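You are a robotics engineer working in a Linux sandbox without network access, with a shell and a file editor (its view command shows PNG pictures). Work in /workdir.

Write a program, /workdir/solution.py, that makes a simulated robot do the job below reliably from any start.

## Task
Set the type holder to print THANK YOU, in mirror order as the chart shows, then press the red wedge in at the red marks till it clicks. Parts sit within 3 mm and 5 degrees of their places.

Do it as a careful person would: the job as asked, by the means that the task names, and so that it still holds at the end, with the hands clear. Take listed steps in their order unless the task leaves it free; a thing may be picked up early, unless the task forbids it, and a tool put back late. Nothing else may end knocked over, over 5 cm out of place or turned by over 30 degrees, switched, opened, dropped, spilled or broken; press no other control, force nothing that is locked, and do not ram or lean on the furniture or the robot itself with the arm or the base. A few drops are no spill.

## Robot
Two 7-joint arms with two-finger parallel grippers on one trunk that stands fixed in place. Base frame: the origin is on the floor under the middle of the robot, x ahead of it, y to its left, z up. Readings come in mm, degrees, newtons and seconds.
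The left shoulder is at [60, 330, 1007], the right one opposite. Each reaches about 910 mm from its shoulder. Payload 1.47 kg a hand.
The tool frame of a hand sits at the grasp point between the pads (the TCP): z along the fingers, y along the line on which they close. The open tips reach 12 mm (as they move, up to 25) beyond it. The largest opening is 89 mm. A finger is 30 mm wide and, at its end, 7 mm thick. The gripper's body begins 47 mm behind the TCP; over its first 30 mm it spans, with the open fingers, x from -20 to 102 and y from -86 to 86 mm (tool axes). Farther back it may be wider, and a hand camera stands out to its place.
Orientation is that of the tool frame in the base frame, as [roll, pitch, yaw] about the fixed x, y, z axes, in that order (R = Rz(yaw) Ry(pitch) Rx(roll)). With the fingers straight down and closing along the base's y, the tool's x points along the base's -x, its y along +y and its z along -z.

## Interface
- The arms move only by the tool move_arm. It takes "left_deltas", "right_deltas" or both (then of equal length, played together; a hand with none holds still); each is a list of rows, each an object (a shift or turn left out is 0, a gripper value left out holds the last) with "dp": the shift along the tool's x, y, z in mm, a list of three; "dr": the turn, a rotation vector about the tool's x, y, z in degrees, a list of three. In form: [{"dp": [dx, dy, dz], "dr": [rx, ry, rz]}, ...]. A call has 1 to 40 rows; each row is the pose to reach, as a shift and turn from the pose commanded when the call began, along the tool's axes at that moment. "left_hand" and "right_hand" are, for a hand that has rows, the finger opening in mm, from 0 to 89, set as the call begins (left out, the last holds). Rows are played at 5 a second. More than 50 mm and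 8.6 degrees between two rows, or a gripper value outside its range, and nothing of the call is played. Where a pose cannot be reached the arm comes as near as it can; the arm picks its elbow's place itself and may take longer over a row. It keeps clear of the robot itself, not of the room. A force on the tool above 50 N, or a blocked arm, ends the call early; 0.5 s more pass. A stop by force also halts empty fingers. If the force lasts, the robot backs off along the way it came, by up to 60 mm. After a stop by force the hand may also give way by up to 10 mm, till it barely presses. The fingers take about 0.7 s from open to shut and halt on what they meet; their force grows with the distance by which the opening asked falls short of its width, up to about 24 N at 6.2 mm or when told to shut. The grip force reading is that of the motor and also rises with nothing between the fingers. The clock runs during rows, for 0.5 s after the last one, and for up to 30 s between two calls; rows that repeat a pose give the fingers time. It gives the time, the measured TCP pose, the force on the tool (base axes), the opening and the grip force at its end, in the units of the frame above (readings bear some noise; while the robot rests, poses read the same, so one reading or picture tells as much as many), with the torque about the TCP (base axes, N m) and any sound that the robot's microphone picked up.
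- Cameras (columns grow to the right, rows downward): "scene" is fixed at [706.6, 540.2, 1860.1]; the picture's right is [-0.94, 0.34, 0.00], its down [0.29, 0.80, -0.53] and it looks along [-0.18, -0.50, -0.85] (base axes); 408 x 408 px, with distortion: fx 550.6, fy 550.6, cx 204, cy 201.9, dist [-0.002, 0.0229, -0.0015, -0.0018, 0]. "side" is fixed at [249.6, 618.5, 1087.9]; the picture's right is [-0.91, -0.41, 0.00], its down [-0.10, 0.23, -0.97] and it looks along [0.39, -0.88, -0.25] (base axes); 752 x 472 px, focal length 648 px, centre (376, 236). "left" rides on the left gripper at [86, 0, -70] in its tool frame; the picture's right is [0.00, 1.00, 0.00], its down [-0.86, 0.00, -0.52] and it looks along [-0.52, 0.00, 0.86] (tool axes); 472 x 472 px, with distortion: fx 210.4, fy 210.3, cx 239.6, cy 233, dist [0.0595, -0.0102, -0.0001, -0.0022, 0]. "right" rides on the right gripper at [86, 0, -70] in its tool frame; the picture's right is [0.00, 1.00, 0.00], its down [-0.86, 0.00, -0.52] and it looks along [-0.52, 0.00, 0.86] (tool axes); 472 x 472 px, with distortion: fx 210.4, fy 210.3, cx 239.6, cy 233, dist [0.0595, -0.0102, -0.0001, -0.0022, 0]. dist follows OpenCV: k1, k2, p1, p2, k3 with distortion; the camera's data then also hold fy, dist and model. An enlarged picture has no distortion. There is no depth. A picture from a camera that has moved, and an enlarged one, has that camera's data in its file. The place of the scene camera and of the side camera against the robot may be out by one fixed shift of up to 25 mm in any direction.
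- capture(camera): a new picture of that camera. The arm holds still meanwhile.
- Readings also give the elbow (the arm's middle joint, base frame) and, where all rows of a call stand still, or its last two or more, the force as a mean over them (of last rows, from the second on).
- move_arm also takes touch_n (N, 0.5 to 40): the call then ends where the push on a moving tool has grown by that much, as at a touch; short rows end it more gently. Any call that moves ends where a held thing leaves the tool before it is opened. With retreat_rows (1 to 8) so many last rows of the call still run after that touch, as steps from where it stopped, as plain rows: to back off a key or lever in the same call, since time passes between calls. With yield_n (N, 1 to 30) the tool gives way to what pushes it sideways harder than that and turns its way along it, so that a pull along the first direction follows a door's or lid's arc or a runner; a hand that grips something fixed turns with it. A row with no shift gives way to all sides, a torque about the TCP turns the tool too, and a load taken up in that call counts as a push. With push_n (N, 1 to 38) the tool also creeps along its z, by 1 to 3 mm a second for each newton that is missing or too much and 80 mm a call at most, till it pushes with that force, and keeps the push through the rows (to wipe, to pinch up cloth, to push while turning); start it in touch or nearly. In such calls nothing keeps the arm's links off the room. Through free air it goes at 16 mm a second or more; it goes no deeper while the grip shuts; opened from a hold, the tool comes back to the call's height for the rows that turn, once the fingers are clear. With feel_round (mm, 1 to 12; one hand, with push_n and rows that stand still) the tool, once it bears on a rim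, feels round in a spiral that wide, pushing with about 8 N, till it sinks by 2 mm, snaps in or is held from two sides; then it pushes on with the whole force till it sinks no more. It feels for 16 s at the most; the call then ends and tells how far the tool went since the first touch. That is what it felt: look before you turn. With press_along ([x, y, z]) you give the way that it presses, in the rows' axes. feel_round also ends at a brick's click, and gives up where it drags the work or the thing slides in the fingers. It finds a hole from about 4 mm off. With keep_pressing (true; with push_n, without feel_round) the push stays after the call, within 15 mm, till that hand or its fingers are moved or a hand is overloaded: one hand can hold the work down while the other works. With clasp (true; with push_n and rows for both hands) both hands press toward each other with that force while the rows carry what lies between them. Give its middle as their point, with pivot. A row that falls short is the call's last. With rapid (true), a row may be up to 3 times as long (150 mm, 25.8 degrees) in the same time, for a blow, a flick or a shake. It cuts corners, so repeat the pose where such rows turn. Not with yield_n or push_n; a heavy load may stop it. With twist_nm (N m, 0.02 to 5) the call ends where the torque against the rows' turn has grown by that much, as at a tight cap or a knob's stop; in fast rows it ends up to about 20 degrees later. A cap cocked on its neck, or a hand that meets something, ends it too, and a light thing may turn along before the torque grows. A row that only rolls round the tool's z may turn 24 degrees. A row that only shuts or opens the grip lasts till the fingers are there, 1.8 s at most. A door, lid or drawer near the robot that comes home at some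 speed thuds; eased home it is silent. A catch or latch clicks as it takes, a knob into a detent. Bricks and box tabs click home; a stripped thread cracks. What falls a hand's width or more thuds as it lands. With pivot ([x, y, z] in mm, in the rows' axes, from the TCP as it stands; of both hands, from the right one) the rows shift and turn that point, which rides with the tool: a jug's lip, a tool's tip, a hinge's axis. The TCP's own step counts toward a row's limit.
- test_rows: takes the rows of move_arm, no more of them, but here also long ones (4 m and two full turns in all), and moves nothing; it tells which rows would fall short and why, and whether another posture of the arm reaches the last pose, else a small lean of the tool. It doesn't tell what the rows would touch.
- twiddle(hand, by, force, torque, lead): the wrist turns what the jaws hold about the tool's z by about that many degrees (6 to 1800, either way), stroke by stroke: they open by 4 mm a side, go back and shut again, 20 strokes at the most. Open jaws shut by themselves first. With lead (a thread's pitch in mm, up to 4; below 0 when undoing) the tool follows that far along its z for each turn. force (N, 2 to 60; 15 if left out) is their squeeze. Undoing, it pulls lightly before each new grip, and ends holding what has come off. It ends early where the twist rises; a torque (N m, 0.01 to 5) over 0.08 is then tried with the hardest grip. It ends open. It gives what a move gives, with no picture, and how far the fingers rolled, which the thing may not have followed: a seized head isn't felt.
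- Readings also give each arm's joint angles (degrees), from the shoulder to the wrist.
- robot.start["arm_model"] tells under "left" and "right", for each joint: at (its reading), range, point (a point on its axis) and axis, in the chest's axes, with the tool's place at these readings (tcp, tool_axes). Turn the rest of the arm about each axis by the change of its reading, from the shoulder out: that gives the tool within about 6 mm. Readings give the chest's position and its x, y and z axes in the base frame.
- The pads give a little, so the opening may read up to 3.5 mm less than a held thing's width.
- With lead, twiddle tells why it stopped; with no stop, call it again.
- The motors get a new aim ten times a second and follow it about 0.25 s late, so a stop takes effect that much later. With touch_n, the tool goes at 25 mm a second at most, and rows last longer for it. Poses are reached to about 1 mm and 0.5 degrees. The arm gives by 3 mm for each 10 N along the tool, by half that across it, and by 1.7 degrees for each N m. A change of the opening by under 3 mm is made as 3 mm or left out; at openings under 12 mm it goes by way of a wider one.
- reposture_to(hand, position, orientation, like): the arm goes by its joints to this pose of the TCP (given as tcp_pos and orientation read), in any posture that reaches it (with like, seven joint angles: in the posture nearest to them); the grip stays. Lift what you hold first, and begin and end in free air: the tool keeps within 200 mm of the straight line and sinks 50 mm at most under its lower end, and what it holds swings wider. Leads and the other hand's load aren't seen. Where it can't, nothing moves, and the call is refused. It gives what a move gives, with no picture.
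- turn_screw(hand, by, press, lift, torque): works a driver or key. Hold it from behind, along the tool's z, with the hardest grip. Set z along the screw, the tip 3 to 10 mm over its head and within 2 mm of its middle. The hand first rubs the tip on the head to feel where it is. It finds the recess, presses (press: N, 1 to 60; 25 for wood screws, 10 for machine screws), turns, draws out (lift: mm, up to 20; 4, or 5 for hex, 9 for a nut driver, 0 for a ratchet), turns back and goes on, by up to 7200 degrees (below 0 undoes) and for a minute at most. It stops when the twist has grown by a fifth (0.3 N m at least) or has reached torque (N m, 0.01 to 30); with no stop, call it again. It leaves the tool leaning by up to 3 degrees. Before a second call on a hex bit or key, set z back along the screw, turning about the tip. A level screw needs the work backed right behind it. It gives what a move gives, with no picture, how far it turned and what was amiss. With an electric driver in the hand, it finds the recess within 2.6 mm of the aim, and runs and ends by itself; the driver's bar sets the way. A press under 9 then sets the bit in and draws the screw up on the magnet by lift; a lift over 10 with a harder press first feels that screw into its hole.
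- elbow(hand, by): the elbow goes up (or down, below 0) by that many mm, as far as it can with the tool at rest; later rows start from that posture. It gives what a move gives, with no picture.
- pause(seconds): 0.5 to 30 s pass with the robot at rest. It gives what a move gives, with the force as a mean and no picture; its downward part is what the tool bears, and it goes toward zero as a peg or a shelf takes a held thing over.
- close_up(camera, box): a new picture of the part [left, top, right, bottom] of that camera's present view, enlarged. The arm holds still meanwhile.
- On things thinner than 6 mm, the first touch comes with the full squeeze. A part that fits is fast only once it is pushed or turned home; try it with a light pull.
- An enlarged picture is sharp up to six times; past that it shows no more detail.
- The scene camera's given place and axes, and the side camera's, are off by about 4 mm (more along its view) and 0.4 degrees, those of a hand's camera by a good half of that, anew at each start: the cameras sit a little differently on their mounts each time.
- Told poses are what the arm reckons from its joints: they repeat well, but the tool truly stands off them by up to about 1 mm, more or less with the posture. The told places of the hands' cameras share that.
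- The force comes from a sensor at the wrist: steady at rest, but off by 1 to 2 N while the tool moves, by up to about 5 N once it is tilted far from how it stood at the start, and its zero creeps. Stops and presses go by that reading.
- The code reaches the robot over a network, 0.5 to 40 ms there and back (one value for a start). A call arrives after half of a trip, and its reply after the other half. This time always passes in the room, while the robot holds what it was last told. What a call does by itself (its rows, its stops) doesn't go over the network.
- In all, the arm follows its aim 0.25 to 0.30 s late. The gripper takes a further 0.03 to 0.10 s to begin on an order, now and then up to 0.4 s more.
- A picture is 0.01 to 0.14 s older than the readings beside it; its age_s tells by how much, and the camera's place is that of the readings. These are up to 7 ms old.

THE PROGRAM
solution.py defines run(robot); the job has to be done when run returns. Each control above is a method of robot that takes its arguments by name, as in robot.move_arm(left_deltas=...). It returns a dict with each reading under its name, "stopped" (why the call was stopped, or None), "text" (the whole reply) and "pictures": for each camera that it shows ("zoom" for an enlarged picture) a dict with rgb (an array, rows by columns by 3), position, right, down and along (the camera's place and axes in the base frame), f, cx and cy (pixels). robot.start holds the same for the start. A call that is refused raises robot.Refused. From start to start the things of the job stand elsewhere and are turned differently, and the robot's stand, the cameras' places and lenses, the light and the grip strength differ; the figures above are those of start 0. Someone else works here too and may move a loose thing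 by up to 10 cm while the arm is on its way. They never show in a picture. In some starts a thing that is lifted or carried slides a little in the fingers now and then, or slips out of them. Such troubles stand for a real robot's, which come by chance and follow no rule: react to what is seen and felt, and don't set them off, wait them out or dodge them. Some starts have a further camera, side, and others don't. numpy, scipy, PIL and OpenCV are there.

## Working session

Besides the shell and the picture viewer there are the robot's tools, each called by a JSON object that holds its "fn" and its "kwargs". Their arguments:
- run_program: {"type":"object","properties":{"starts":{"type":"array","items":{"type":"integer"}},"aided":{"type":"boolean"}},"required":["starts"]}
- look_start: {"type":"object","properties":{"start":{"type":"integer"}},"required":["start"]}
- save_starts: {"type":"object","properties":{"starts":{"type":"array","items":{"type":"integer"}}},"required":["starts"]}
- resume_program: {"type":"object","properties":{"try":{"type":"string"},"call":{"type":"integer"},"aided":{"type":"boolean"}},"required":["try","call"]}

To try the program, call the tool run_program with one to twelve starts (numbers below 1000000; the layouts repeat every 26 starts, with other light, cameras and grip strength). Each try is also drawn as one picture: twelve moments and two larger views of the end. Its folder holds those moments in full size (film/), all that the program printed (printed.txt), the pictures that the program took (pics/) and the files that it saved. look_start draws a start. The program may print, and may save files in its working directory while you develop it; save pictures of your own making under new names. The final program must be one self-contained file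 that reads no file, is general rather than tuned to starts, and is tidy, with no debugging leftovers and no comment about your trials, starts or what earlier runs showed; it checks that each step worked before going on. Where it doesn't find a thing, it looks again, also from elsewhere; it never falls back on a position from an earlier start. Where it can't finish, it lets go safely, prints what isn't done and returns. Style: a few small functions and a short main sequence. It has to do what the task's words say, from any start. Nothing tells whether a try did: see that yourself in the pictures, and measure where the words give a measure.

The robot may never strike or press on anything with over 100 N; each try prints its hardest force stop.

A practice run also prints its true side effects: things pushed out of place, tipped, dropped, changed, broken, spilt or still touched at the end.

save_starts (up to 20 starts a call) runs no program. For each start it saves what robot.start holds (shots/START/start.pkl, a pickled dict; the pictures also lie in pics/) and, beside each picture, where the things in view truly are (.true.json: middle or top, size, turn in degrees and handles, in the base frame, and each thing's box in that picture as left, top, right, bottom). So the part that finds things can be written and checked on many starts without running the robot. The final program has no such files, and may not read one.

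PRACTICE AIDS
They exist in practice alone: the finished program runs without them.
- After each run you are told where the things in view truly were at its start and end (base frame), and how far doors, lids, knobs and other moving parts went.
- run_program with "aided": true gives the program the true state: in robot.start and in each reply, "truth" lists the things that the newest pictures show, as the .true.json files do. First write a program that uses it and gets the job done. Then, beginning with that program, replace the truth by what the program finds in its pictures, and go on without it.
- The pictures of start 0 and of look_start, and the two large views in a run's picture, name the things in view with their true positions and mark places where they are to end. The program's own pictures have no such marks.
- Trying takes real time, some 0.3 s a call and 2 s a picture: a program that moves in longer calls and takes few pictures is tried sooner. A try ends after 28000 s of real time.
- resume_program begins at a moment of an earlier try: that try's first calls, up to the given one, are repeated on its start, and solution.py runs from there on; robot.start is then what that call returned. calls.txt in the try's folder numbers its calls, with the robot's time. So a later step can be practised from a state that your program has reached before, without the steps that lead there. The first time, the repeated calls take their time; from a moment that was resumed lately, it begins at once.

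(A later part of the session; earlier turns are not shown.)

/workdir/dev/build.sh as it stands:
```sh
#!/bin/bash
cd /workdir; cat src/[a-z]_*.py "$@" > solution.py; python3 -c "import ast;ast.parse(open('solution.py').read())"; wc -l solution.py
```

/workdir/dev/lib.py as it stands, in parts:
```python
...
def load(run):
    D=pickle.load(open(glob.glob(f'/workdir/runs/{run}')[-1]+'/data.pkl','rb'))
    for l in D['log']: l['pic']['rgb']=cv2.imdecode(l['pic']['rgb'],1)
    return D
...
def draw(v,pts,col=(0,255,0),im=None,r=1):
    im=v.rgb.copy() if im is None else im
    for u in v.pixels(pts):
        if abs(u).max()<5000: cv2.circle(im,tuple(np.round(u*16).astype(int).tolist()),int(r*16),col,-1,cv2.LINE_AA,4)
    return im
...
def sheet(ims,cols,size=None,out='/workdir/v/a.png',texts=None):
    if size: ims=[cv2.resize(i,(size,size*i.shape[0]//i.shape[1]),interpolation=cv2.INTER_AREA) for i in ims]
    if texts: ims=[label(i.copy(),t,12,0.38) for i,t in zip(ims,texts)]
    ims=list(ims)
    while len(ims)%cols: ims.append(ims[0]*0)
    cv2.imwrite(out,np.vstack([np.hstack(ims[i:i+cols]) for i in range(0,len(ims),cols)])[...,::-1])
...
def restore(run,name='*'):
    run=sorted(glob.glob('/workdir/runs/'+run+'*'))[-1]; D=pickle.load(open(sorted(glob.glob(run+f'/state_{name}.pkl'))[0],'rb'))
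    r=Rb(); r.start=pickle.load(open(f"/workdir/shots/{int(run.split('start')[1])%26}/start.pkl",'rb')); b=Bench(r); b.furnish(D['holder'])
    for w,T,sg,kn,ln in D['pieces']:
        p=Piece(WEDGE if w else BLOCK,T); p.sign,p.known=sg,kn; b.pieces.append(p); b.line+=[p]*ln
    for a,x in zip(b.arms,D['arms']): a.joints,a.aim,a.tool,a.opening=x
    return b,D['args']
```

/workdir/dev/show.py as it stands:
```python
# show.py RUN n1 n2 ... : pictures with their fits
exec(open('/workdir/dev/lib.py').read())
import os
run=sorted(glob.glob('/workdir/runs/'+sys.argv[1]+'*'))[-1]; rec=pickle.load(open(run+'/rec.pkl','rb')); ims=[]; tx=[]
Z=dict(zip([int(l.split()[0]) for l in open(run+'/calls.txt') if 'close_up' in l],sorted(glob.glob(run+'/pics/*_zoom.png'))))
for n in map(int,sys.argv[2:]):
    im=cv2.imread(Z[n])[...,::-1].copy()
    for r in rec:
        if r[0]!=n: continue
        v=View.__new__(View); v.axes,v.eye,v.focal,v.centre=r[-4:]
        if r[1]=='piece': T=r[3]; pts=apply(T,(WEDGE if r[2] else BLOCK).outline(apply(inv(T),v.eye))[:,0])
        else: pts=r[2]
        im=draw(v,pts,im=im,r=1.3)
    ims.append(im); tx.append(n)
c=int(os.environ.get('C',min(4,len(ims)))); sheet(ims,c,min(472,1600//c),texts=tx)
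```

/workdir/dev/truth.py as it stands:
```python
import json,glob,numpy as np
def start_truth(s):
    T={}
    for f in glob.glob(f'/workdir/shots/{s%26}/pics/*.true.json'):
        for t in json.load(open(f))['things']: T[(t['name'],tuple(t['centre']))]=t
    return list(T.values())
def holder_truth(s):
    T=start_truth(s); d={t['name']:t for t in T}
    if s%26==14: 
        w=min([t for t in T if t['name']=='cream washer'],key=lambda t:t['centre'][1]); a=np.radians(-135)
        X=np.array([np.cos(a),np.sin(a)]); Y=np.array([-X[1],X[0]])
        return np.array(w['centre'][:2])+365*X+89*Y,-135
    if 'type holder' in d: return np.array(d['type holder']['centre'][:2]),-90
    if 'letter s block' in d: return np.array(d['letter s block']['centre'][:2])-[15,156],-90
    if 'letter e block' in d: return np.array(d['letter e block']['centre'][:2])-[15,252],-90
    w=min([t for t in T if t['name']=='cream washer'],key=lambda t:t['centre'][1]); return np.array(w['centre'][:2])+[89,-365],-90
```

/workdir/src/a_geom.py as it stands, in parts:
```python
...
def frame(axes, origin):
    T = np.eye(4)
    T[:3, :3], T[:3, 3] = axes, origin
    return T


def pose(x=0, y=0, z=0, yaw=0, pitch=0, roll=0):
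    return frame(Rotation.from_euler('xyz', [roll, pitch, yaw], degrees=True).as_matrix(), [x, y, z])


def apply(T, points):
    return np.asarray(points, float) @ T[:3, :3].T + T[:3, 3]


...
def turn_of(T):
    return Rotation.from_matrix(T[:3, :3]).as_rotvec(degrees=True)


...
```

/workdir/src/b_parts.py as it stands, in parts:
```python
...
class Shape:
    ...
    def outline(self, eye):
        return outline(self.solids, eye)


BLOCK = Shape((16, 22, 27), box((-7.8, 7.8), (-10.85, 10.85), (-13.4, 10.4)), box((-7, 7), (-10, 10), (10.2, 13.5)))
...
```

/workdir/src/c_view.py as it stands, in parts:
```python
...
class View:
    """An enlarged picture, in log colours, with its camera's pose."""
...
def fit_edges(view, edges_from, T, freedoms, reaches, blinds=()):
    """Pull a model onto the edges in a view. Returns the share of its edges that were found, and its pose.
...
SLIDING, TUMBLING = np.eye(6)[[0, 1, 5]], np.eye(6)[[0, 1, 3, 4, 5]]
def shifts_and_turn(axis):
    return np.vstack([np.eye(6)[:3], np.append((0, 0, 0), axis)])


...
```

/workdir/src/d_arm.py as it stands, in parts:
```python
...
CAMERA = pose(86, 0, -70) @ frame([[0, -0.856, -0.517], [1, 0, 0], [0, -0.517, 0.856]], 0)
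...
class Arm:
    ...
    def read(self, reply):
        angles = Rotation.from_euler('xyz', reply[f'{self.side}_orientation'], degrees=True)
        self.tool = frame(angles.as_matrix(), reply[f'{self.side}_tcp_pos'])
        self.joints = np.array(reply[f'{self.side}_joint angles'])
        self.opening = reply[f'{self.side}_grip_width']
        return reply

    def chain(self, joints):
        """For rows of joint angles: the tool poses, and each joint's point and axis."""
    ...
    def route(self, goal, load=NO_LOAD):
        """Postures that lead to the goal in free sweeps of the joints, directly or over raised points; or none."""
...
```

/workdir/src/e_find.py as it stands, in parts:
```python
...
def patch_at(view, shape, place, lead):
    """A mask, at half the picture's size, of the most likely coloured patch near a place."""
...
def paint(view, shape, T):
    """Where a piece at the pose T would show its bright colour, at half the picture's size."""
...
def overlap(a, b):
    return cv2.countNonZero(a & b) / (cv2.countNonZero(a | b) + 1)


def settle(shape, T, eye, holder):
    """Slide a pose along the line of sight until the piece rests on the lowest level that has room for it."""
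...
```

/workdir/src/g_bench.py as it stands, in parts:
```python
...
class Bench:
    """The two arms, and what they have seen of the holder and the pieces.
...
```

```bash
cd /workdir; sed -n '/SET T/,$p' runs/018_start55/log.txt | sed -n '24,60p' | cut -c1-200; echo; grep -B12 -A12 "not well" runs/018_start55/log.txt | head -50 | cut -c1-200; tail -22 runs/018_start56/log.txt | cut -c1-200; head -12 runs/018_start56/log.txt | cut -c1-200
```

```text
481   gl r [250.2 -28.6 109.7] y-90.1 t25.0d e [0.2 0.2 0.1] F [1.1 0.1 0.1] w 30.8   
482   tr r [259.5 -50.3  73.5] y-179.5 t0.3d [  25   24  -37  113   19   50 -113] 
483   gl r [259.5 -50.2  73.5] y-179.5 t0.3d e [ 0.1 -0.2  0.1] F [0.6 0.2 0. ] w 30.8   
484  fit B 0.86 [250.9 -49.8 -10.6] y179.5 t0.0
486   gl r [260.2 -50.3  45.2] y179.5 t0.2d e [ 0.1 -0.4 -0.2] F [0.3 0.2 0.1] w 30.8   
487   gl r [259.9 -49.9  13.5] y179.5 t0.3d e [-0.2 -0.   0.1] F [0.3 0.4 0.3] w 30.8 4  
488   gl r [259.9 -49.8  13.7] y179.5 t0.3d e [-0.2  0.1  0.3] F [0.2 0.4 0.5] w 22.1   
489   gl r [260.2 -49.9  73.7] y179.5 t0.3d e [ 0.1 -0.   0.3] F [ 0.4  0.4 -0.2] w 22.1   
491   tr r [83.5 -0.3 67.5] y-179.7 t0.0d [  8  28   1 100  -1  52 -81] 
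492   gl r [83.1 -0.3 67.4] y-179.7 t0.0d e [-0.1 -0.3 -0.1] F [0.1 0.1 0. ] w 22.1   
493   grasp_seen 0.6 n 126 d [ 0.7  0.5 -0.4] [-0.   0.7  0. ]
494   refit_holder 0.77 n 224 d [0.4 1.  0. ] [0.  0.  0.1]
495   gl r [85.8 -0.8 60. ] y-179.8 t0.5d e [ 0.7 -0.3  0. ] F [0.3 0.2 0.1] w 22.1   
496   gl r [85.9 -0.7 39.6] y-179.8 t0.5d e [ 0.8 -0.2 -0.4] F [ 0.6 -0.   0.1] w 22.1 4  
497   gl r [85.8 -0.6 30. ] y-179.8 t0.5d e [ 0.7 -0.1  0. ] F [0.9 0.2 0.2] w 22.1 8  
498   gl r [79.3 -0.3 29.6] y-179.8 t0.6d e [ 1.2  0.2 -0.4] F [2.1 0.1 0.3] w 22.1 2  
499   gl r [79.4 -0.5 27.8] y-179.8 t0.5d e [1.3 0.  2.8] F [1.5 0.5 0.6] w 22.1 3 stopped in row 6 (right hand): the force on the tool changed 
500   gl r [78.4 -0.6 27.7] y-179.8 t0.5d e [-1.  -0.1 -0.1] F [ 0.4 -0.1 -0.3] w 30.8   
501   gl r [78.7 -1.  69.8] y-179.8 t0.5d e [-0.7 -0.5 -0.2] F [ 0.2  0.2 -0.3] w 30.8   
502   tr r [ 24.  -88.4  73.6] y42.2 t25.0d [ 18   8  -2 138 -34  12  92] 
503   gl r [ 23.9 -88.4  73.6] y42.2 t25.0d e [-0.3 -0.2  0.4] F [0.9 0.2 0.5] w 60.0   
504   refit_holder 0.73 n 380 d [-0.6 -0.7  0. ] [ 0.   0.  -0.1]
   read flower True
505   holds 0.78 n 136 d [-1.2  0.1  0. ] [0.  0.  0.1]
505 SET flower [72.8  0.1  3.5] y0.1 t0.0 want 74.0 time 746.4
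505 PLAN wedge [ 96.  -51.5 -18. ] y94.4 t90.0 -> [160. -50. -18.] y-135.0 t90.0 right grasp [-21.   0.  -0.] [1. 0. 0.]
506   gl r [ 24.7 -87.6  73.6] y42.3 t25.0d e [-0.3 -0.2  0.4] F [1.1 0.2 0.4] w 30.8   
507   tr r [ 95.9 -51.6  63.1] y-85.5 t0.1d [ -11   21   21  114  -10   47 -169] 
508   gl r [ 96.  -51.7  63.2] y-85.5 t0.1d e [ 0.1 -0.2  0.2] F [ 0.2  0.2 -0.2] w 30.8   
509  fit W 0.84 [ 94.3 -50.5 -18. ] y94.3 t90.0
511   gl r [ 94.3 -50.8  35.2] y-85.0 t0.1d e [ 0.1 -0.3  0.2] F [0.2 0.2 0.1] w 30.8   
512   gl r [ 94.7 -50.7   3.1] y-85.0 t0.1d e [ 0.5 -0.2  0.1] F [0.3 0.1 0. ] w 30.8 4  
513   gl r [ 94.6 -50.8   3.1] y-85.0 t0.1d e [ 0.4 -0.3  0.1] F [ 0.4 -0.  -0.1] w 22.1   
514   gl r [ 94.2 -50.6  63.4] y-85.0 t0.1d e [-0.  -0.1  0.4] F [ 0.1  0.3 -0.2] w 22.1   
515   tr r [159.7 -49.7  43.1] y45.1 t0.2d [  4  21  -2 116   1  43  46] 
516   gl r [159.8 -49.7  43.1] y45.1 t0.2d e [-0.2  0.3  0.1] F [ 0.   0.5 -0.3] w 22.1   
517   grasp_seen 0.7 n 114 d [-0.4 -0.8 -0.5] [ 0.   2.3 -0. ]

328   holds 0.77 n 110 d [-0.8  0.3  0. ] [ 0.   0.  -0.3]
328 SET N [9.2 0.3 3.5] y-0.3 t0.0 want 10.0 time 471.5
329   gl r [  10.8 -105.8   69.8] y90.1 t24.8d e [ 0.2 -0.2 -0.2] F [1.2 0.4 0.1] w 60.0   
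329 PLAN A [-234.5   56.6  -10.6] y-22.5 t0.0 -> [26.  -0.   3.5] y0.0 t0.0 right grasp [17.4  0.  27.7] [-0.3  0.  -0.9]
330   gl r [  10.8 -105.8   69.8] y90.1 t24.8d e [ 0.2 -0.2 -0.2] F [1.1 0.3 0.1] w 30.8   
332   tr r [-218.6   49.7   76.8] y157.6 t20.0d [ 29  50   1  69  16  47 -48] 
333   gl r [-218.5   50.    77.3] y157.5 t20.1d e [-0.2  0.   0.2] F [ 0.3  0.1 -0.7] w 30.8   
334  fit B 0.79 [-234.7   57.1  -10.6] y-22.9 t0.0
336   gl r [-218.7   50.2   49.2] y157.0 t19.9d e [-0.1 -0.1  0.1] F [ 0.6  0.1 -0.5] w 30.8   
337   gl r [-218.7   50.8   17.4] y157.0 t19.9d e [-0.1  0.5  0.3] F [ 0.4  0.4 -0.2] w 30.8 4  
338   gl r [-218.7   50.9   17.4] y157.0 t19.9d e [-0.1  0.6  0.3] F [ 0.5  0.3 -0.4] w 0.0   
339   gl r [-218.7   50.8   17.4] y157.0 t19.9d e [-0.1  0.5  0.3] F [ 0.5  0.3 -0.4] w 10.0   
339 !! work_on a piece is not well in the fingers
340   gl r [-219.4   50.4   70.2] y157.0 t19.9d e [-0.8  0.1  0.2] F [ 0.2  0.4 -0.8] w 10.0   
341   tr r [-185.4    7.6  195.5] y134.9 t0.2d [ 32  51   0  42   0  87 -13] 
342   gl r [-185.2    7.3  196. ] y134.9 t0.2d e [-0.2  0.2  0. ] F [ 0.4  0.4 -0.1] w 60.0   
344  fit B 0 [-311.  -130.2   -8. ] y89.8 t0.0
346  fit B 0.74 [-188.7  137.6  -10.6] y156.5 t0.0
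   read A True
346 PLAN A [-188.7  137.6  -10.6] y-23.5 t0.0 -> [160.  -50.  -10.6] y0.0 t0.0 right grasp [  0.  -10.2  18.5] [ 0.   0.6 -0.8]
347   gl r [-185.2    7.3  196. ] y134.9 t0.2d e [-0.2  0.2  0. ] F [ 0.5  0.4 -0.2] w 25.2   
348   tr r [-193.1  128.1   68.2] y66.6 t34.8d [ 35  67   0  42 -36  56  74] 
349   gl r [-193.2  128.2   68. ] y66.5 t34.9d e [-0.5 -0.1  0.1] F [2.1 0.3 0.5] w 25.2   
350  fit B 0.82 [-189.7  136.7  -10.6] y156.3 t0.0
352   gl r [-193.9  127.1   40.3] y66.5 t34.9d e [-0.1 -0.3  0.4] F [1.7 0.2 1. ] w 25.2   
487   gl r [167.9 -50.3  73.1] y179.8 t0.2d e [-0.1 -0.1  0.1] F [0.3 0.7 0.1] w 22.1   
488   tr r [98.  -0.4 66.7] y-179.9 t0.2d [ 11  30   1  98  -1  52 -77] 
489   gl r [97.   0.1 66.6] y-179.9 t0.2d e [-0.2  0.1 -0.4] F [0.2 0.9 0.2] w 22.1   
490   grasp_seen 0.83 n 99 d [ 0.8 -0.1  0. ] [-0.  -3.2 -0. ]
491   refit_holder 0.63 n 267 d [ 0.3 -0.3  0. ] [0.  0.  0.2]
492   gl r [97.7  0.  58.3] y179.9 t3.3d e [-0.1 -0.1 -0.2] F [0.1 0.9 0.3] w 22.1   
493   gl r [97.4  0.  38.4] y179.9 t3.3d e [-0.4 -0.1 -0.1] F [0.  1.  0.1] w 22.1 4  
494   gl r [98.1  0.2 27.4] y179.9 t3.3d e [0.3 0.1 0.9] F [0.4 1.  2.5] w 22.1 5  
495   gl r [98.2  0.3 26.5] y179.9 t3.3d e [0.4 0.2 0. ] F [-0.1  1.   0.4] w 30.8   
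496   gl r [97.8  0.2 70.3] y179.9 t3.3d e [0.  0.1 0.3] F [0.2 0.7 0.6] w 30.8   
497   tr r [  88.3 -105.8   63.1] y90.1 t25.0d [ -2   6  16 142 -45  10  56] 
498   gl r [  87.3 -105.1   63. ] y90.1 t25.0d e [-0.3  0.6 -0. ] F [0.1 0.7 0.4] w 59.9   
499   refit_holder 0.67 n 261 d [-0.5  0.4  0. ] [ 0.   0.  -0.2]
500   holds 0.63 n 65 d [-0.2  0.   0. ] [ 0.   0.  -0.3]
500 SET wedge [87.8  0.   2. ] y-0.3 t0.0 want 88.0 time 779.0
501   tr r [99.8  0.3 78.2] y-0.1 t0.2d [ 12  29   0  98   0  53 103] 
502   gl r [99.9  0.2 78.2] y-0.1 t0.2d e [ 0.4  0.2 -0.1] F [0.3 0.9 0.3] w 0.0   
503   gl r [99.3  0.1 48.5] y-0.1 t0.2d e [-0.2  0.1  0.2] F [0.3 0.6 0.2] w 0.0   
504   gl r [99.5  1.1 38.3] y-0.0 t0.4d e [-0.   1.1 12. ] F [0.6 0.9 1.2] w 0.0 17 stopped in row 31 (right hand): the force on the tool change HEARD snap
505   gl r [99.4 -0.4 78.1] y0.1 t0.3d e [-0.1 -0.4 -0.2] F [-0.1  0.7  0.3] w 0.0   
505 PRESSED time 792.6
507   tr r [ 175.2 -240.7  254.1] y-179.6 t0.1d [-14 -30  19 133   9  76 -91] 
2   tr r [ 172.4 -242.   253.7] y180.0 t0.2d [-14 -30  18 134  10  75 -91] 
3   tr l [-488.  -241.5  253.9] y-179.8 t0.2d [-10 -28   1 134   1  74  81] 
4   tr r [ -0.1 -69.6 219.4] y90.0 t0.2d [21 14  3 95 -1 71 24] 
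5   gl r [  0.2 -69.9 219.3] y89.9 t0.1d e [ 0.2  0.1 -0.7] F [ 0.  -0.3 -0.1] w 59.9   
cal right True [-0.4  1.5  1.3]
8   refit_holder 0.56 n 398 d [-0.8 -0.6  0. ] [0.  0.  1.1]
9   tr r [ 0.   0.3 63.8] y89.8 t0.0d [21 35  0 89  0 55 22] 
10   gl r [ 0.   0.3 64.2] y89.8 t0.1d e [ 0.   0.3 -0.1] F [ 0.2 -0.1  0. ] w 0.0   
11   gl r [-0.2  0.5 34.2] y89.8 t0.1d e [-0.2  0.5 -0.1] F [ 0.2 -0.   0.2] w 0.0   
12   gl r [-0.2  0.4 24.3] y89.8 t0.1d e [-0.2  0.4 10. ] F [ 0.3 -0.2  0.6] w 0.0 3 stopped in row 14 (right hand): the force on the tool change 
13   gl r [ 0.6 -0.2 64.4] y90.4 t0.1d e [ 0.6 -0.2  0.1] F [ 0.3 -0.2  0.1] w 0.0   
holder [ 631.4 -105.2  773. ] -89.87315885661192
```

```bash
cd /workdir; export OMP_NUM_THREADS=1; python3 dev/show.py 018_start28 8 22 24 25 && cp v/a.png v/b.png; python3 dev/show.py 018_start27 111 112;  python3 -c "
import cv2,numpy as np
a=cv2.imread('v/b.png');b=cv2.imread('v/a.png');b=cv2.resize(b,(800,400));b=np.hstack([b,b*0]);cv2.imwrite('v/a.png',np.vstack([a,b]))"; grep -n "fit\|read\|cal" runs/018_start27/log.txt | head -50 | cut -c1-100; sed -n '/SET flower/,$p' runs/018_start55/log.txt | tail -n +1 | grep -A22 "^517" | cut -c1-170 | head -30
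```

```text
5:cal right True [-1.7 -0.2  0.5]
6:9   refit_holder 0.57 n 398 d [0.9 0.4 0. ] [0.  0.  0.2]
16:19  fit B 0.76 [252.9  40.7 -10.6] y92.2 t0.0
17:   read flower True
18:20  fit B 0.88 [109.5  48.2 -10.6] y-133.2 t0.0
19:   read heart True
20:21  fit B 0.71 [205.9  70.9 -10.6] y128.8 t0.0
21:   read flower True
22:23  fit B 0.85 [336.6 -89.5 -19.6] y165.3 t0.0
23:   read H True
24:24  fit B 0.68 [273.3 115.9 -10.6] y-101.2 t0.0
25:   read O False
28:28  fit B 0.65 [  3.5 -98.1 -19.6] y97.1 t0.0
29:   read T True
30:29  fit W 0.73 [ 144.  -135.1  -27. ] y71.9 t90.0
33:34  fit B 0.75 [-113.1 -113.5  -19.6] y101.8 t0.0
34:   read U True
35:35  fit B 0.76 [-210.2 -110.2  -19.6] y-176.5 t0.0
36:   read Y True
37:36  fit B 0.8 [-82.4 -52.3 -10.6] y116.3 t0.0
38:   read A True
39:37  fit B 0.72 [-46.3 -51.1 -10.6] y-177.2 t0.0
40:   read N False
41:38  fit B 0.75 [-156.9   15.4  -10.6] y179.4 t0.0
42:   read S True
45:43  fit B 0.69 [-252.3   15.6  -10.6] y179.1 t0.0
46:   read None False
47:45  fit B 0.76 [-45.7 -51.2 -10.6] y-177.6 t0.0
48:   read N False
51:49  fit B 0.78 [-252.    15.2  -10.6] y180.0 t0.0
52:   read E True
53:51  fit B 0.84 [-46.  -52.  -10.6] y-177.7 t0.0
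54:   read N True
55:52  fit B 0.77 [-94.4  46.4 -10.6] y-164.6 t0.0
56:   read K True
57:53  fit B 0.69 [-155.6   69.7  -10.6] y180.0 t0.0
58:   read R True
64:58  fit B 0.78 [205.5  69.1 -10.6] y128.5 t0.0
65:60  fit B 0.64 [272.7 114.  -10.6] y-101.1 t0.0
66:   read O False
74:70   refit_holder 0.81 n 67 d [-1.1 -1.7  0. ] [ 0.   0.  -0.3]
84:80   refit_holder 0.57 n 211 d [0.5 0.3 0. ] [ 0.   0.  -0.1]
85:   read flower True
93:86  fit B 0.67 [-112.5 -114.1  -19.6] y102.6 t0.0
101:95   refit_holder 0.67 n 99 d [-0.7 -0.3  0. ] [0.  0.  0.1]
111:105   refit_holder 0.6 n 231 d [0.7 0.7 0. ] [ 0.  0. -0.]
112:   read U True
118:111  fit B 0.54 [275.2 117.2  -7.4] y-101.0 t23.2
517   grasp_seen 0.7 n 114 d [-0.4 -0.8 -0.5] [ 0.   2.3 -0. ]
518   gl r [161.3 -48.9  23.1] y45.1 t2.2d e [ 0.3 -0.3 -0.4] F [ 0.2  0.6 -0.6] w 22.1   
519   gl r [161.5 -48.8   7.6] y45.1 t2.1d e [ 0.5 -0.2  0.1] F [ 0.2  0.2 -0.1] w 22.1 3  
520   gl r [161.4 -49.    3.1] y45.1 t2.1d e [ 0.4 -0.4  7.6] F [0.4 0.1 0.1] w 22.1 2 stopped in row 8 (right hand): the force on the tool changed 
521   gl r [161.4 -49.    3.1] y45.1 t2.1d e [0. 0. 0.] F [ 0.2 -0.  -0.1] w 30.8   
522   gl r [161.2 -48.6  70.3] y45.1 t2.1d e [-0.2  0.4  0.3] F [ 0.1  0.3 -0.2] w 30.8   
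523   tr r [123.6 -83.7  93.4] y2.9 t25.0d [  0   4   2 136  39  26  59] 
524   gl r [123.8 -83.8  93.8] y2.8 t25.0d e [ 0.6 -0.6  0.3] F [ 0.8  0.3 -0.4] w 60.0   
525  fit W 0.88 [160.7 -49.8 -18. ] y-128.3 t90.0
527  fit B 0 [  70.7 -143.7   -8. ] y89.9 t0.0
527 PLAN wedge [160.7 -49.8 -18. ] y-128.3 t90.0 -> [160. -50. -12.] y0.0 t0.0 right grasp [-22.9   0.   20.6] [ 0.6  0.  -0.8]
528   gl r [123.8 -83.8  93.8] y2.8 t25.0d e [ 0.6 -0.6  0.3] F [ 0.8  0.2 -0.3] w 30.8   
529   tr r [146.2 -64.8  64.3] y46.0 t54.9d [ 20  14  -3 134 -91  46 140] 
530   gl r [146.2 -64.5  64.6] y45.9 t54.9d e [ 0.  -0.  -0.3] F [ 3.2 -0.7  1.8] w 30.8   
531  fit W 0.65 [160.2 -49.7 -18. ] y-128.3 t90.0
533  fit B 0.3 [132.1 -26.7 -13.1] y50.1 t90.0
534   gl r [146.3 -64.6  36.9] y45.8 t54.9d e [ 0.6 -0.2  0. ] F [ 3.5 -0.8  2. ] w 30.8   
535   gl r [145.9 -64.3   4.9] y45.9 t54.9d e [0.2 0.1 0. ] F [ 3.8 -0.5  2.4] w 30.8 4  
536   gl r [145.9 -64.3   5. ] y45.9 t54.9d e [0.2 0.1 0.1] F [ 3.8 -0.4  2.4] w 22.1   
537   gl r [146.3 -65.1  65.1] y45.9 t54.9d e [ 0.6 -0.7  0.2] F [ 3.6 -0.7  1.9] w 22.1   
537 !! travel a move was refused: it found no way there; nothing moved
537 !! work_on a move was refused: it found no way there; nothing moved
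538   gl r [146.2 -64.9  70.1] y45.8 t54.9d e [ 0.5 -0.5  0.1] F [ 3.4 -0.7  2. ] w 22.1   
```

View /workdir/v/a.png

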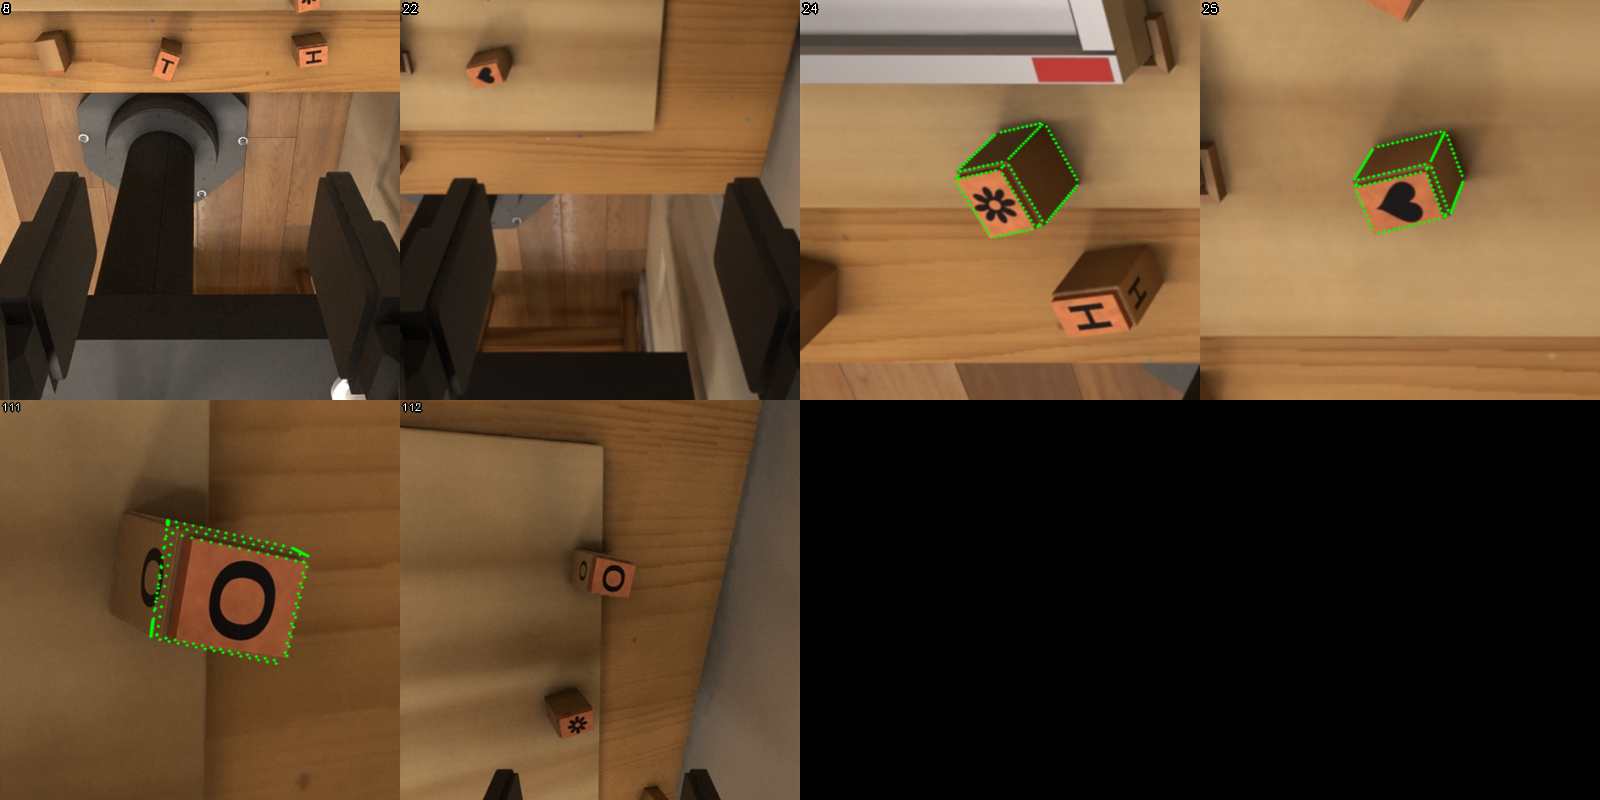

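```bash
cd /workdir; export OMP_NUM_THREADS=1; cat >> dev/lib.py <<'E'

def run_dir(run): return sorted(glob.glob('/workdir/runs/'+run+'*'))[-1]
def zooms(run):
    run=run_dir(run)
    return dict(zip([int(l.split()[0]) for l in open(run+'/calls.txt') if 'close_up' in l],sorted(glob.glob(run+'/pics/*_zoom.png'))))
def zoom(run,n):
    f=zooms(run)[n]; p=json.load(open(f[:-4]+'.json')); p['rgb']=cv2.imread(f)[...,::-1].copy(); return p
E
cat runs/018_start28/pics/$(ls runs/018_start28/pics | grep json | sed -n 8p); echo; sed -n '8p;21,22p' runs/018_start28/calls.txt | cut -c1-300; cat > dev/t20.py <<'E'
exec(open('/workdir/dev/lib.py').read())
ims=[]
for n,op in ((8,59.8),(22,60.5)):
    p=zoom('018_start28',n); v=View(p); v.rgb=p['rgb']; print({k:p[k] for k in p if k!='rgb'})
E
python3 dev/t20.py; ls runs/018_start28/pics | head -20
```

```text
{"position": [653.7, -96.5, 1062.9], "right": [-0.0017, -1.0, -0.0005], "down": [-0.8566, 0.0011, 0.5159], "along": [-0.5159, 0.0013, -0.8566], "f": 440.7, "cx": 223.3, "cy": 460.0, "age_s": 0.12}
8 25.7 s close_up
21 46.3 s move_arm
22 46.4 s close_up
{'position': [653.7, -96.5, 1062.9], 'right': [-0.0017, -1.0, -0.0005], 'down': [-0.8566, 0.0011, 0.5159], 'along': [-0.5159, 0.0013, -0.8566], 'f': 526.8, 'cx': 235.4, 'cy': 149.9, 'age_s': 0.106}
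{'position': [736.4, -343.6, 1039.7], 'right': [0.0065, -1.0, -0.0017], 'down': [-0.8562, -0.0065, 0.5166], 'along': [-0.5166, -0.0019, -0.8562], 'f': 526.8, 'cx': 235.4, 'cy': 149.9, 'age_s': 0.109}
000_left.json
000_left.png
000_right.json
000_right.png
000_scene.json
000_scene.png
000_side.json
000_side.png
001_zoom.json
001_zoom.png
011_zoom.json
011_zoom.png
012_zoom.json
012_zoom.png
013_zoom.json
013_zoom.png
029_zoom.json
029_zoom.png
030_zoom.json
030_zoom.png
```

```bash
cd /workdir; export OMP_NUM_THREADS=1; cat > dev/t20.py <<'E'
exec(open('/workdir/dev/lib.py').read())
ims=[]
for n,op in ((8,59.8),(22,60.5)):
    p=zoom('018_start28',n); v=View(p); v.rgb=p['rgb']
    tool=frame(v.axes.T,v.eye)@inv(CAMERA); inner=op/2
    marks = np.array([(point * (1, side, 1), way) for side in (-1, 1) for start, end, way in (
                ((15, inner + 7.4, 4), (15, inner + 7.4, 16), (0, 0, 1)),
                ((15, inner + 3, 18.9), (15, inner + 6.5, 18.9), (0, 1, 0))) for point in np.linspace(start, end, 12)])
    big=cv2.resize((255*(v.rgb/255)**0.5).astype(np.uint8),None,fx=1,fy=1)
    im=draw(v,apply(tool,marks[:,0]),(255,0,0),big,r=0.7)
    for y in (0,-3,3):
        sh,seen=fit_edges(v,lambda e:marks,tool@pose(y=y),shifts_and_turn(v.axes[2]),(5,4,3,1.5,.8,.6)); print(n,sh,(inv(seen)@tool)[:3,3],turn_of(inv(seen)@tool))
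        im=draw(v,apply(seen,marks[:,0]),(0,255,0),im,r=0.7)
    ims.append(cv2.resize(im[150:400],None,fx=3,fy=3,interpolation=cv2.INTER_CUBIC))
sheet(ims,1)
E
python3 dev/t20.py
```

```text
8 0.9986061881630839 [-2.93 -0.65 -1.98] [ 0.   -0.   -0.01]
8 0.9985805915264985 [-2.93 -0.65 -1.98] [ 0.   -0.   -0.01]
8 0.998532058048736 [-2.93 -0.65 -1.98] [ 0.   -0.   -0.01]
22 0.9406151726060388 [-7.64  0.87  9.46] [-1.62 -0.    2.68]
22 0.940585413800415 [-7.64  0.87  9.46] [-1.62 -0.    2.68]
22 0.9593092477823225 [ 1.72 -4.36 -4.2 ] [-0.71 -0.    1.17]
```

View /workdir/v/a.png

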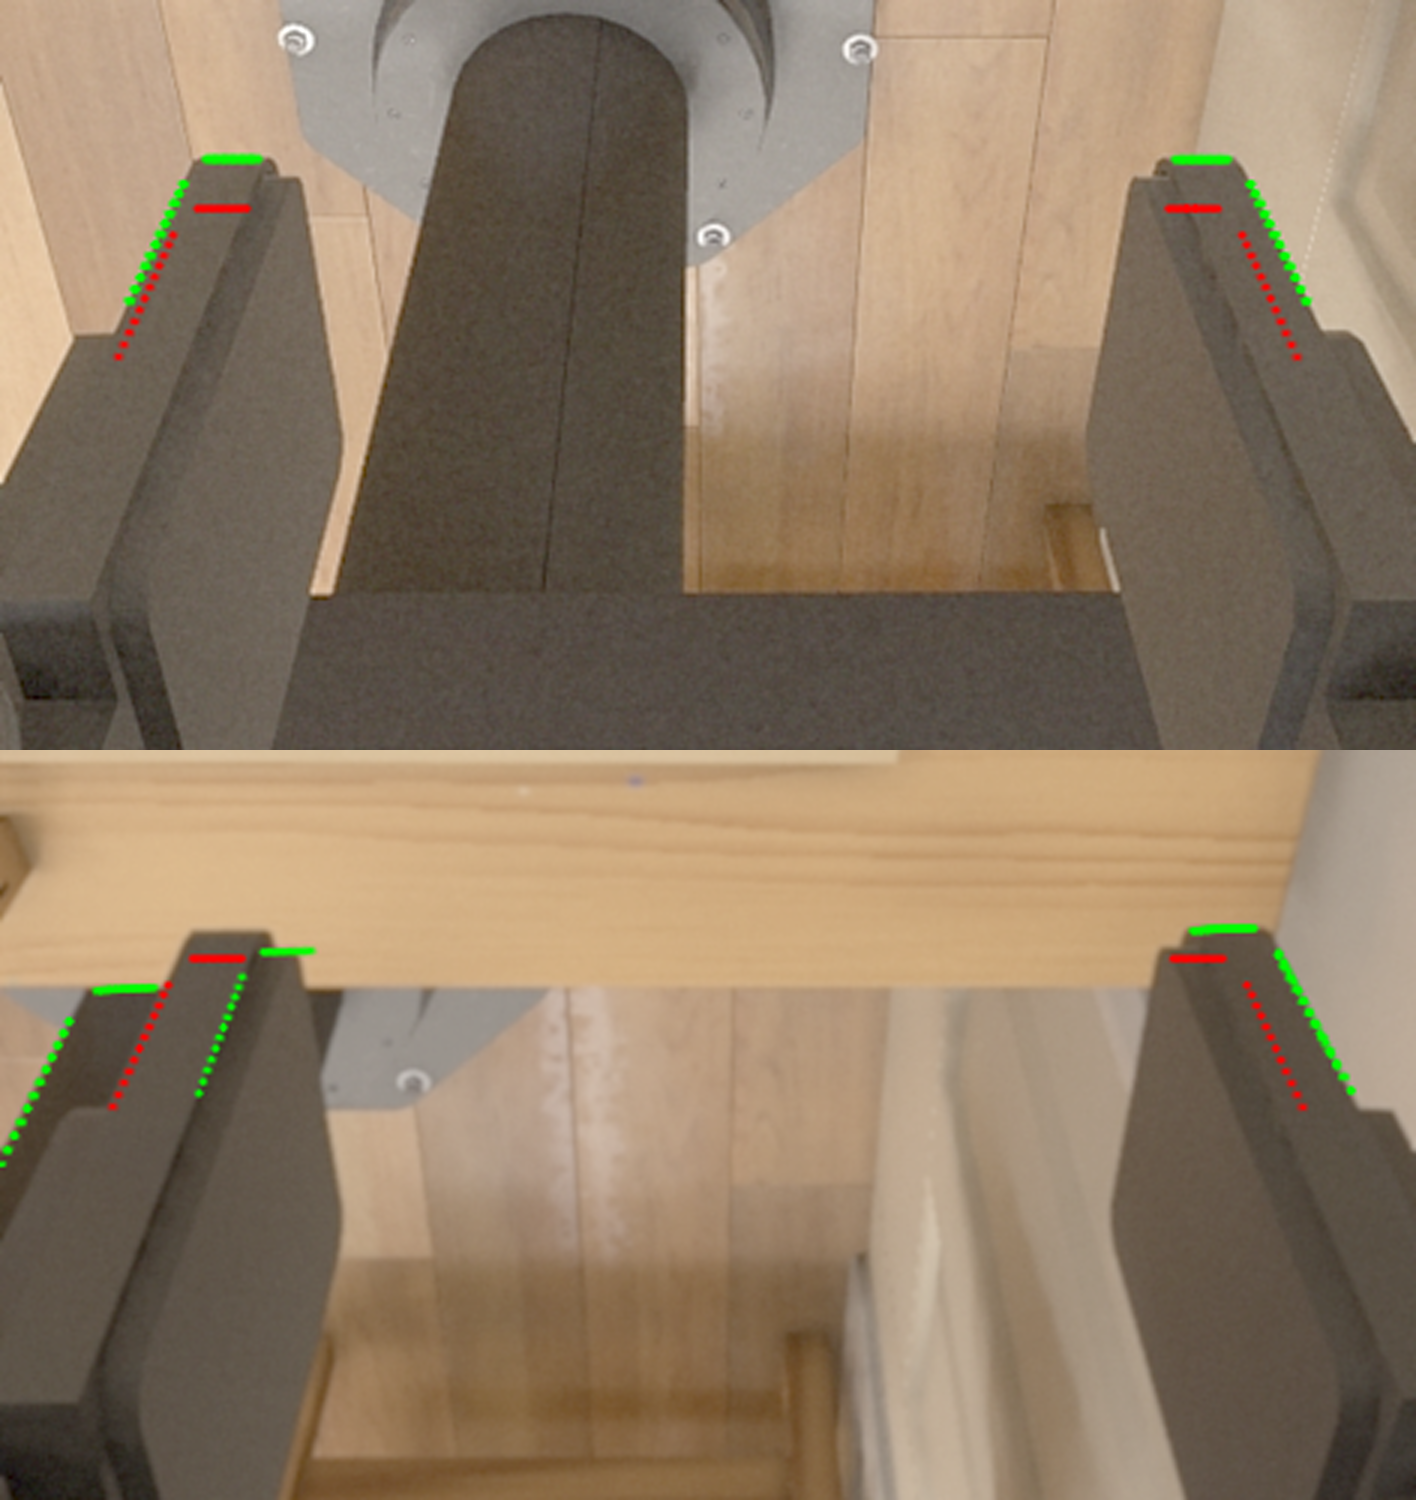

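```bash
cd /workdir; export OMP_NUM_THREADS=1; tail -5 runs/018_start55/calls.txt; ls runs/018_start55/state* | head -5; ls runs/018_start55/film; cat >> dev/lib.py <<'E'
def rec_view(run,n):
    rec=pickle.load(open(run_dir(run)+'/rec.pkl','rb')); r=[r for r in rec if r[0]==n][-1]
    p=zoom(run,n); v=View(p); v.rgb=p['rgb']; v.axes,v.eye,v.focal,v.centre=r[-4:]; return v,r
E
cat > dev/t21.py <<'E'
exec(open('/workdir/dev/lib.py').read())
b,a=restore('018_start55','537_travel'); arm=b.arms[0]
print(arm.joints,[x for x in arm.route(a[0],a[1])]); print(arm.limits.T)
b,a=restore('018_start27','112_work_on'); v,r=rec_view('018_start27',111)
T=b.holder@pose(272.7,114,-10.6,yaw=-101.1)
for re in ((2.5,1.3),(1.5,1),(1,.7)):
    sh,T=fit_edges(v,BLOCK.outline,T,SLIDING,re); print(sh,(inv(b.holder)@T)[:3,3]); T=settle(BLOCK,T,v.eye,b.holder); print((inv(b.holder)@T)[:3,3])
patch=patch_at(v,BLOCK,T[:3,3],0.14); print(overlap(paint(v,BLOCK,T),patch))
im=draw(v,apply(T,BLOCK.outline(apply(inv(T),v.eye))[:,0]))
sheet([im,cv2.resize(cv2.cvtColor(patch*255,cv2.COLOR_GRAY2RGB),im.shape[:2])],2)
E
python3 dev/t21.py
```

```text
534 822.5 s move_arm
535 825.2 s move_arm
536 827.0 s move_arm
537 829.1 s move_arm
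538 830.4 s move_arm
runs/018_start55/state_339_work_on.pkl
runs/018_start55/state_537_travel.pkl
runs/018_start55/state_537_work_on.pkl
runs/018_start55/state_538_set_piece.pkl
runs/018_start55/state_538_travel.pkl
00_0s.png
01_36s.png
02_71s.png
03_94s.png
04_133s.png
05_194s.png
06_276s.png
07_383s.png
08_528s.png
09_619s.png
10_725s.png
11_838s.png
[ 17.4  14.2   0.4 134.  -91.6  46.4 139.6] [array([ 17.4,  14.2,   0.4, 134. , -91.6,  46.4, 139.6]), array([ 16.85,  28.6 ,   0.  , 106.25, -38.24,  62.56, -49.9 ])]
[[-175. -116. -175.   -3. -175.  -95. -175.]
 [ 175.  118.  175.  181.  175.  178.  175.]]
0.3470435959288437 [272.44 114.27 -10.6 ]
[272.44 114.27 -10.6 ]
0.322910535314887 [272.48 114.07 -10.6 ]
[272.48 114.07 -10.6 ]
0.2994218025297425 [272.45 113.9  -10.6 ]
[272.45 113.9  -10.6 ]
0.6004323545307152
```

View /workdir/v/a.png

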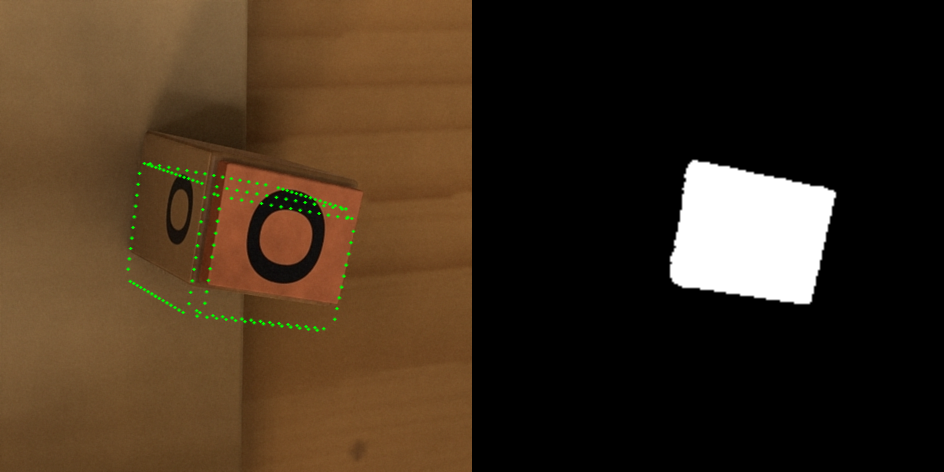

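View /workdir/runs/018_start55/film/11_838s.png

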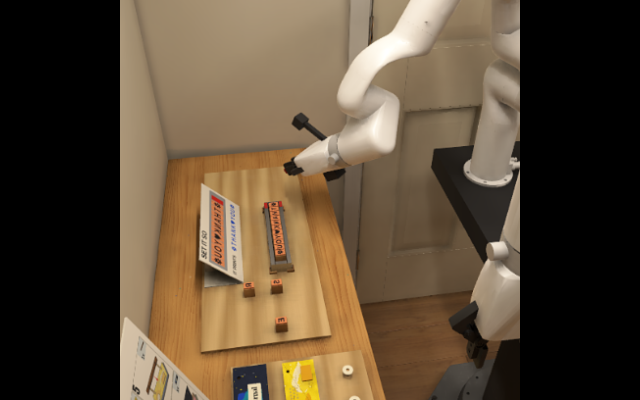

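```bash
cd /workdir; export OMP_NUM_THREADS=1; cat > dev/x_probe.py <<'E'

def run(robot):
    np.set_printoptions(precision=1,suppress=True,linewidth=200)
    import pickle
    st=dict(robot.start)
    print([k for k in st if 'model' in k], st['right_joint angles'], st['right_tcp_pos'], st['right_orientation'])
    def go(name,**k):
        try:
            r=robot.reposture_to(hand='right',**k); print(name,'ok',r['right_joint angles'],r['time']); return True
        except robot.Refused as e: print(name,'REF',e)
    p=np.array(st['right_tcp_pos']); o=list(st['right_orientation']); j=list(st['right_joint angles'])
    go('same',position=p.tolist(),orientation=o,like=j)
    go('up5',position=(p+(0,0,5)).tolist(),orientation=o,like=j)
    go('up40',position=(p+(0,0,40)).tolist(),orientation=o,like=j)
    go('up40 nolike',position=(p+(0,0,40)).tolist(),orientation=o)
    go('down',position=(p+(0,0,40)).tolist(),orientation=[180,0,135],like=[17,20,0,110,0,60,100])
E
bash dev/build.sh dev/x_probe.py
cat > dev/t21.py <<'E'
exec(open('/workdir/dev/lib.py').read())
b,a=restore('018_start55','537_travel'); arm=b.arms[0]
R=arm.route(a[0],a[1]); print(apply(inv(b.holder),arm.chain(np.linspace(*R,9))[0][:,:3,3]))
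b,a=restore('018_start27','112_work_on'); v,r=rec_view('018_start27',111)
T=b.holder@pose(272.7,117.5,-10.6,yaw=-101.1)
for re in ((2.5,1.3),(1.5,1),(1,.7)):
    sh,T=fit_edges(v,BLOCK.outline,T,SLIDING,re); print(sh,(inv(b.holder)@T)[:3,3]); T=settle(BLOCK,T,v.eye,b.holder); print((inv(b.holder)@T)[:3,3])
patch=patch_at(v,BLOCK,T[:3,3],0.14); print(overlap(paint(v,BLOCK,T),patch))
im=draw(v,apply(T,BLOCK.outline(apply(inv(T),v.eye))[:,0]))
sheet([im,v.rgb],2)
E
python3 dev/t21.py
```

```text
1126 solution.py
[[146.05 -65.64  64.52]
 [152.43 -57.88  66.77]
 [157.3  -52.37  67.53]
 [160.29 -48.83  66.87]
 [161.04 -46.98  64.91]
 [159.29 -46.51  61.84]
 [154.81 -47.07  57.9 ]
 [147.45 -48.35  53.39]
 [137.14 -50.    48.63]]
0.620422648903953 [272.99 117.06 -10.6 ]
[272.99 117.06 -10.6 ]
0.5527137888622816 [273.06 117.03 -10.6 ]
[273.06 117.03 -10.6 ]
0.46324735494669694 [273.06 116.99 -10.6 ]
[273.06 116.99 -10.6 ]
0.9256162915326902
```

{"fn": "resume_program", "kwargs": {"try": "018_start55", "call": 537}}

```text
start 55: the program ran to its end; ended at 832 s after 5 calls; force stops 0; side effects: ts wedge is still touched; picture: runs/019_start55/film.png
truly, at the start (base frame, mm): flower block middle [641.0, -487.0, 753.0], turned -166.0 degrees; letter u block middle [525.0, 109.0, 753.0], turned -138.0 degrees; letter o block middle [576.0, -104.0, 762.0], turned -35.0 degrees; letter y block middle [777.0, 3.0, 762.0], turned -105.0 degrees; heart block middle [533.0, -307.0, 748.0], turned -70.0 degrees; letter k block middle [537.0, -161.0, 753.0], turned -98.0 degrees; letter n block middle [526.0, -425.0, 753.0], turned 103.0 degrees; letter a block middle [687.0, 81.0, 762.0], turned -112.0 degrees; letter h block middle [770.0, -365.0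, 762.0], turned -105.0 degrees; letter t block middle [559.0, 20.0, 762.0], turned -159.0 degrees; flower block middle [699.0, -424.0, 762.0], turned 12.0 degrees; red wedge middle [580.0, -249.0, 755.0], turned -176.0 degrees; letter s block middle [646.0, 1.0, 762.0], turned -90.0 degrees; letter e block middle [646.0, 97.0, 762.0], turned -90.0 degrees; type holder middle [631.0, -155.0, 761.0], turned -90.0 degrees; cream washer middle [542.0, 210.0, 758.0], turned -90.0 degrees
truly, at the end (base frame, mm): flower block middle [631.0, -227.0, 776.0], turned -90.0 degrees; letter u block middle [631.0, -84.0, 776.0], turned -90.0 degrees; letter o block middle [631.0, -100.0, 776.0], turned -90.0 degrees; letter y block middle [631.0, -116.0, 776.0], turned -90.0 degrees; heart block middle [631.0, -132.0, 776.0], turned -90.0 degrees; letter k block middle [631.0, -148.0, 776.0], turned -90.0 degrees; letter n block middle [631.0, -164.0, 776.0], turned -90.0 degrees; letter a block middle [631.0, -180.0, 776.0], turned -90.0 degrees; letter h block middle [631.0, -196.0, 776.0], turned -90.0 degrees; letter t block middle [631.0, -212.0, 776.0], turned -90.0 degrees; flower block middle [631.0, -68.0, 776.0], turned 90.0 degrees; red wedge middle [581.0, -316.0, 855.0], turned -121.0 degrees; type holder middle [631.0, -155.0, 761.0], turned -90.0 degrees; type board middle [676.0, -155.0, 747.0], turned -90.0 degrees; type chart middle [751.0, -155.0, 790.0], turned -90.0 degrees; spacer strip middle [528.0, 399.0, 758.0], turned -90.0 degrees
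['arm_model'] [17.4, 14.2, 0.4, 134.0, -91.6, 46.4, 139.6] [566.3, -300.3, 838.8] [179.6, -54.9, -44.0]
same ok [17.4, 14.2, 0.4, 133.9, -91.6, 46.4, 139.6] 829.8
up5 ok [17.3, 13.4, 0.4, 134.1, -91.1, 46.4, 138.8] 830.6
up40 ok [17.1, 8.0, 0.7, 134.9, -86.7, 46.5, 132.4] 831.4
up40 nolike ok [17.1, 8.1, 0.7, 134.9, -86.7, 46.5, 132.5] 832.2
down REF it found no way there; nothing moved
```

```bash
cd /workdir; export OMP_NUM_THREADS=1; cat > dev/x_probe.py <<'E'

def run(robot):
    np.set_printoptions(precision=0,suppress=True,linewidth=200)
    b=Bench(robot); a=b.arms[0]; j0=a.joints.copy()
    def go(j):
        T=a.chain(np.array([j],float))[0][0]
        try:
            r=a.read(robot.reposture_to(hand='right',position=T[:3,3].tolist(),like=list(map(float,j)),orientation=Rotation.from_matrix(T[:3,:3]).as_euler('xyz',degrees=True).tolist())); return f"ok {abs(a.joints-j).max():.0f}"
        except robot.Refused as e: return 'REF'
    g=np.array([16.85,28.6,0.,106.25,-38.24,62.56,-49.9]); e=np.eye(7)
    for name,j in [(f'g{s}',j0+s*(g-j0)) for s in (0.15,0.3,0.5,0.75,1)]+[(f'j7{d}',j0+d*e[6]) for d in (-30,-90,-190)]+[('nat',np.append(g[:6],139))]:
        r=go(j); print(name,r,'back',go(j0) if r!='REF' else '')
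    print([go(j0+s*(g-j0)) for s in np.linspace(0.1,1,10)])
E
bash dev/build.sh dev/x_probe.py
```

```text
1123 solution.py
```

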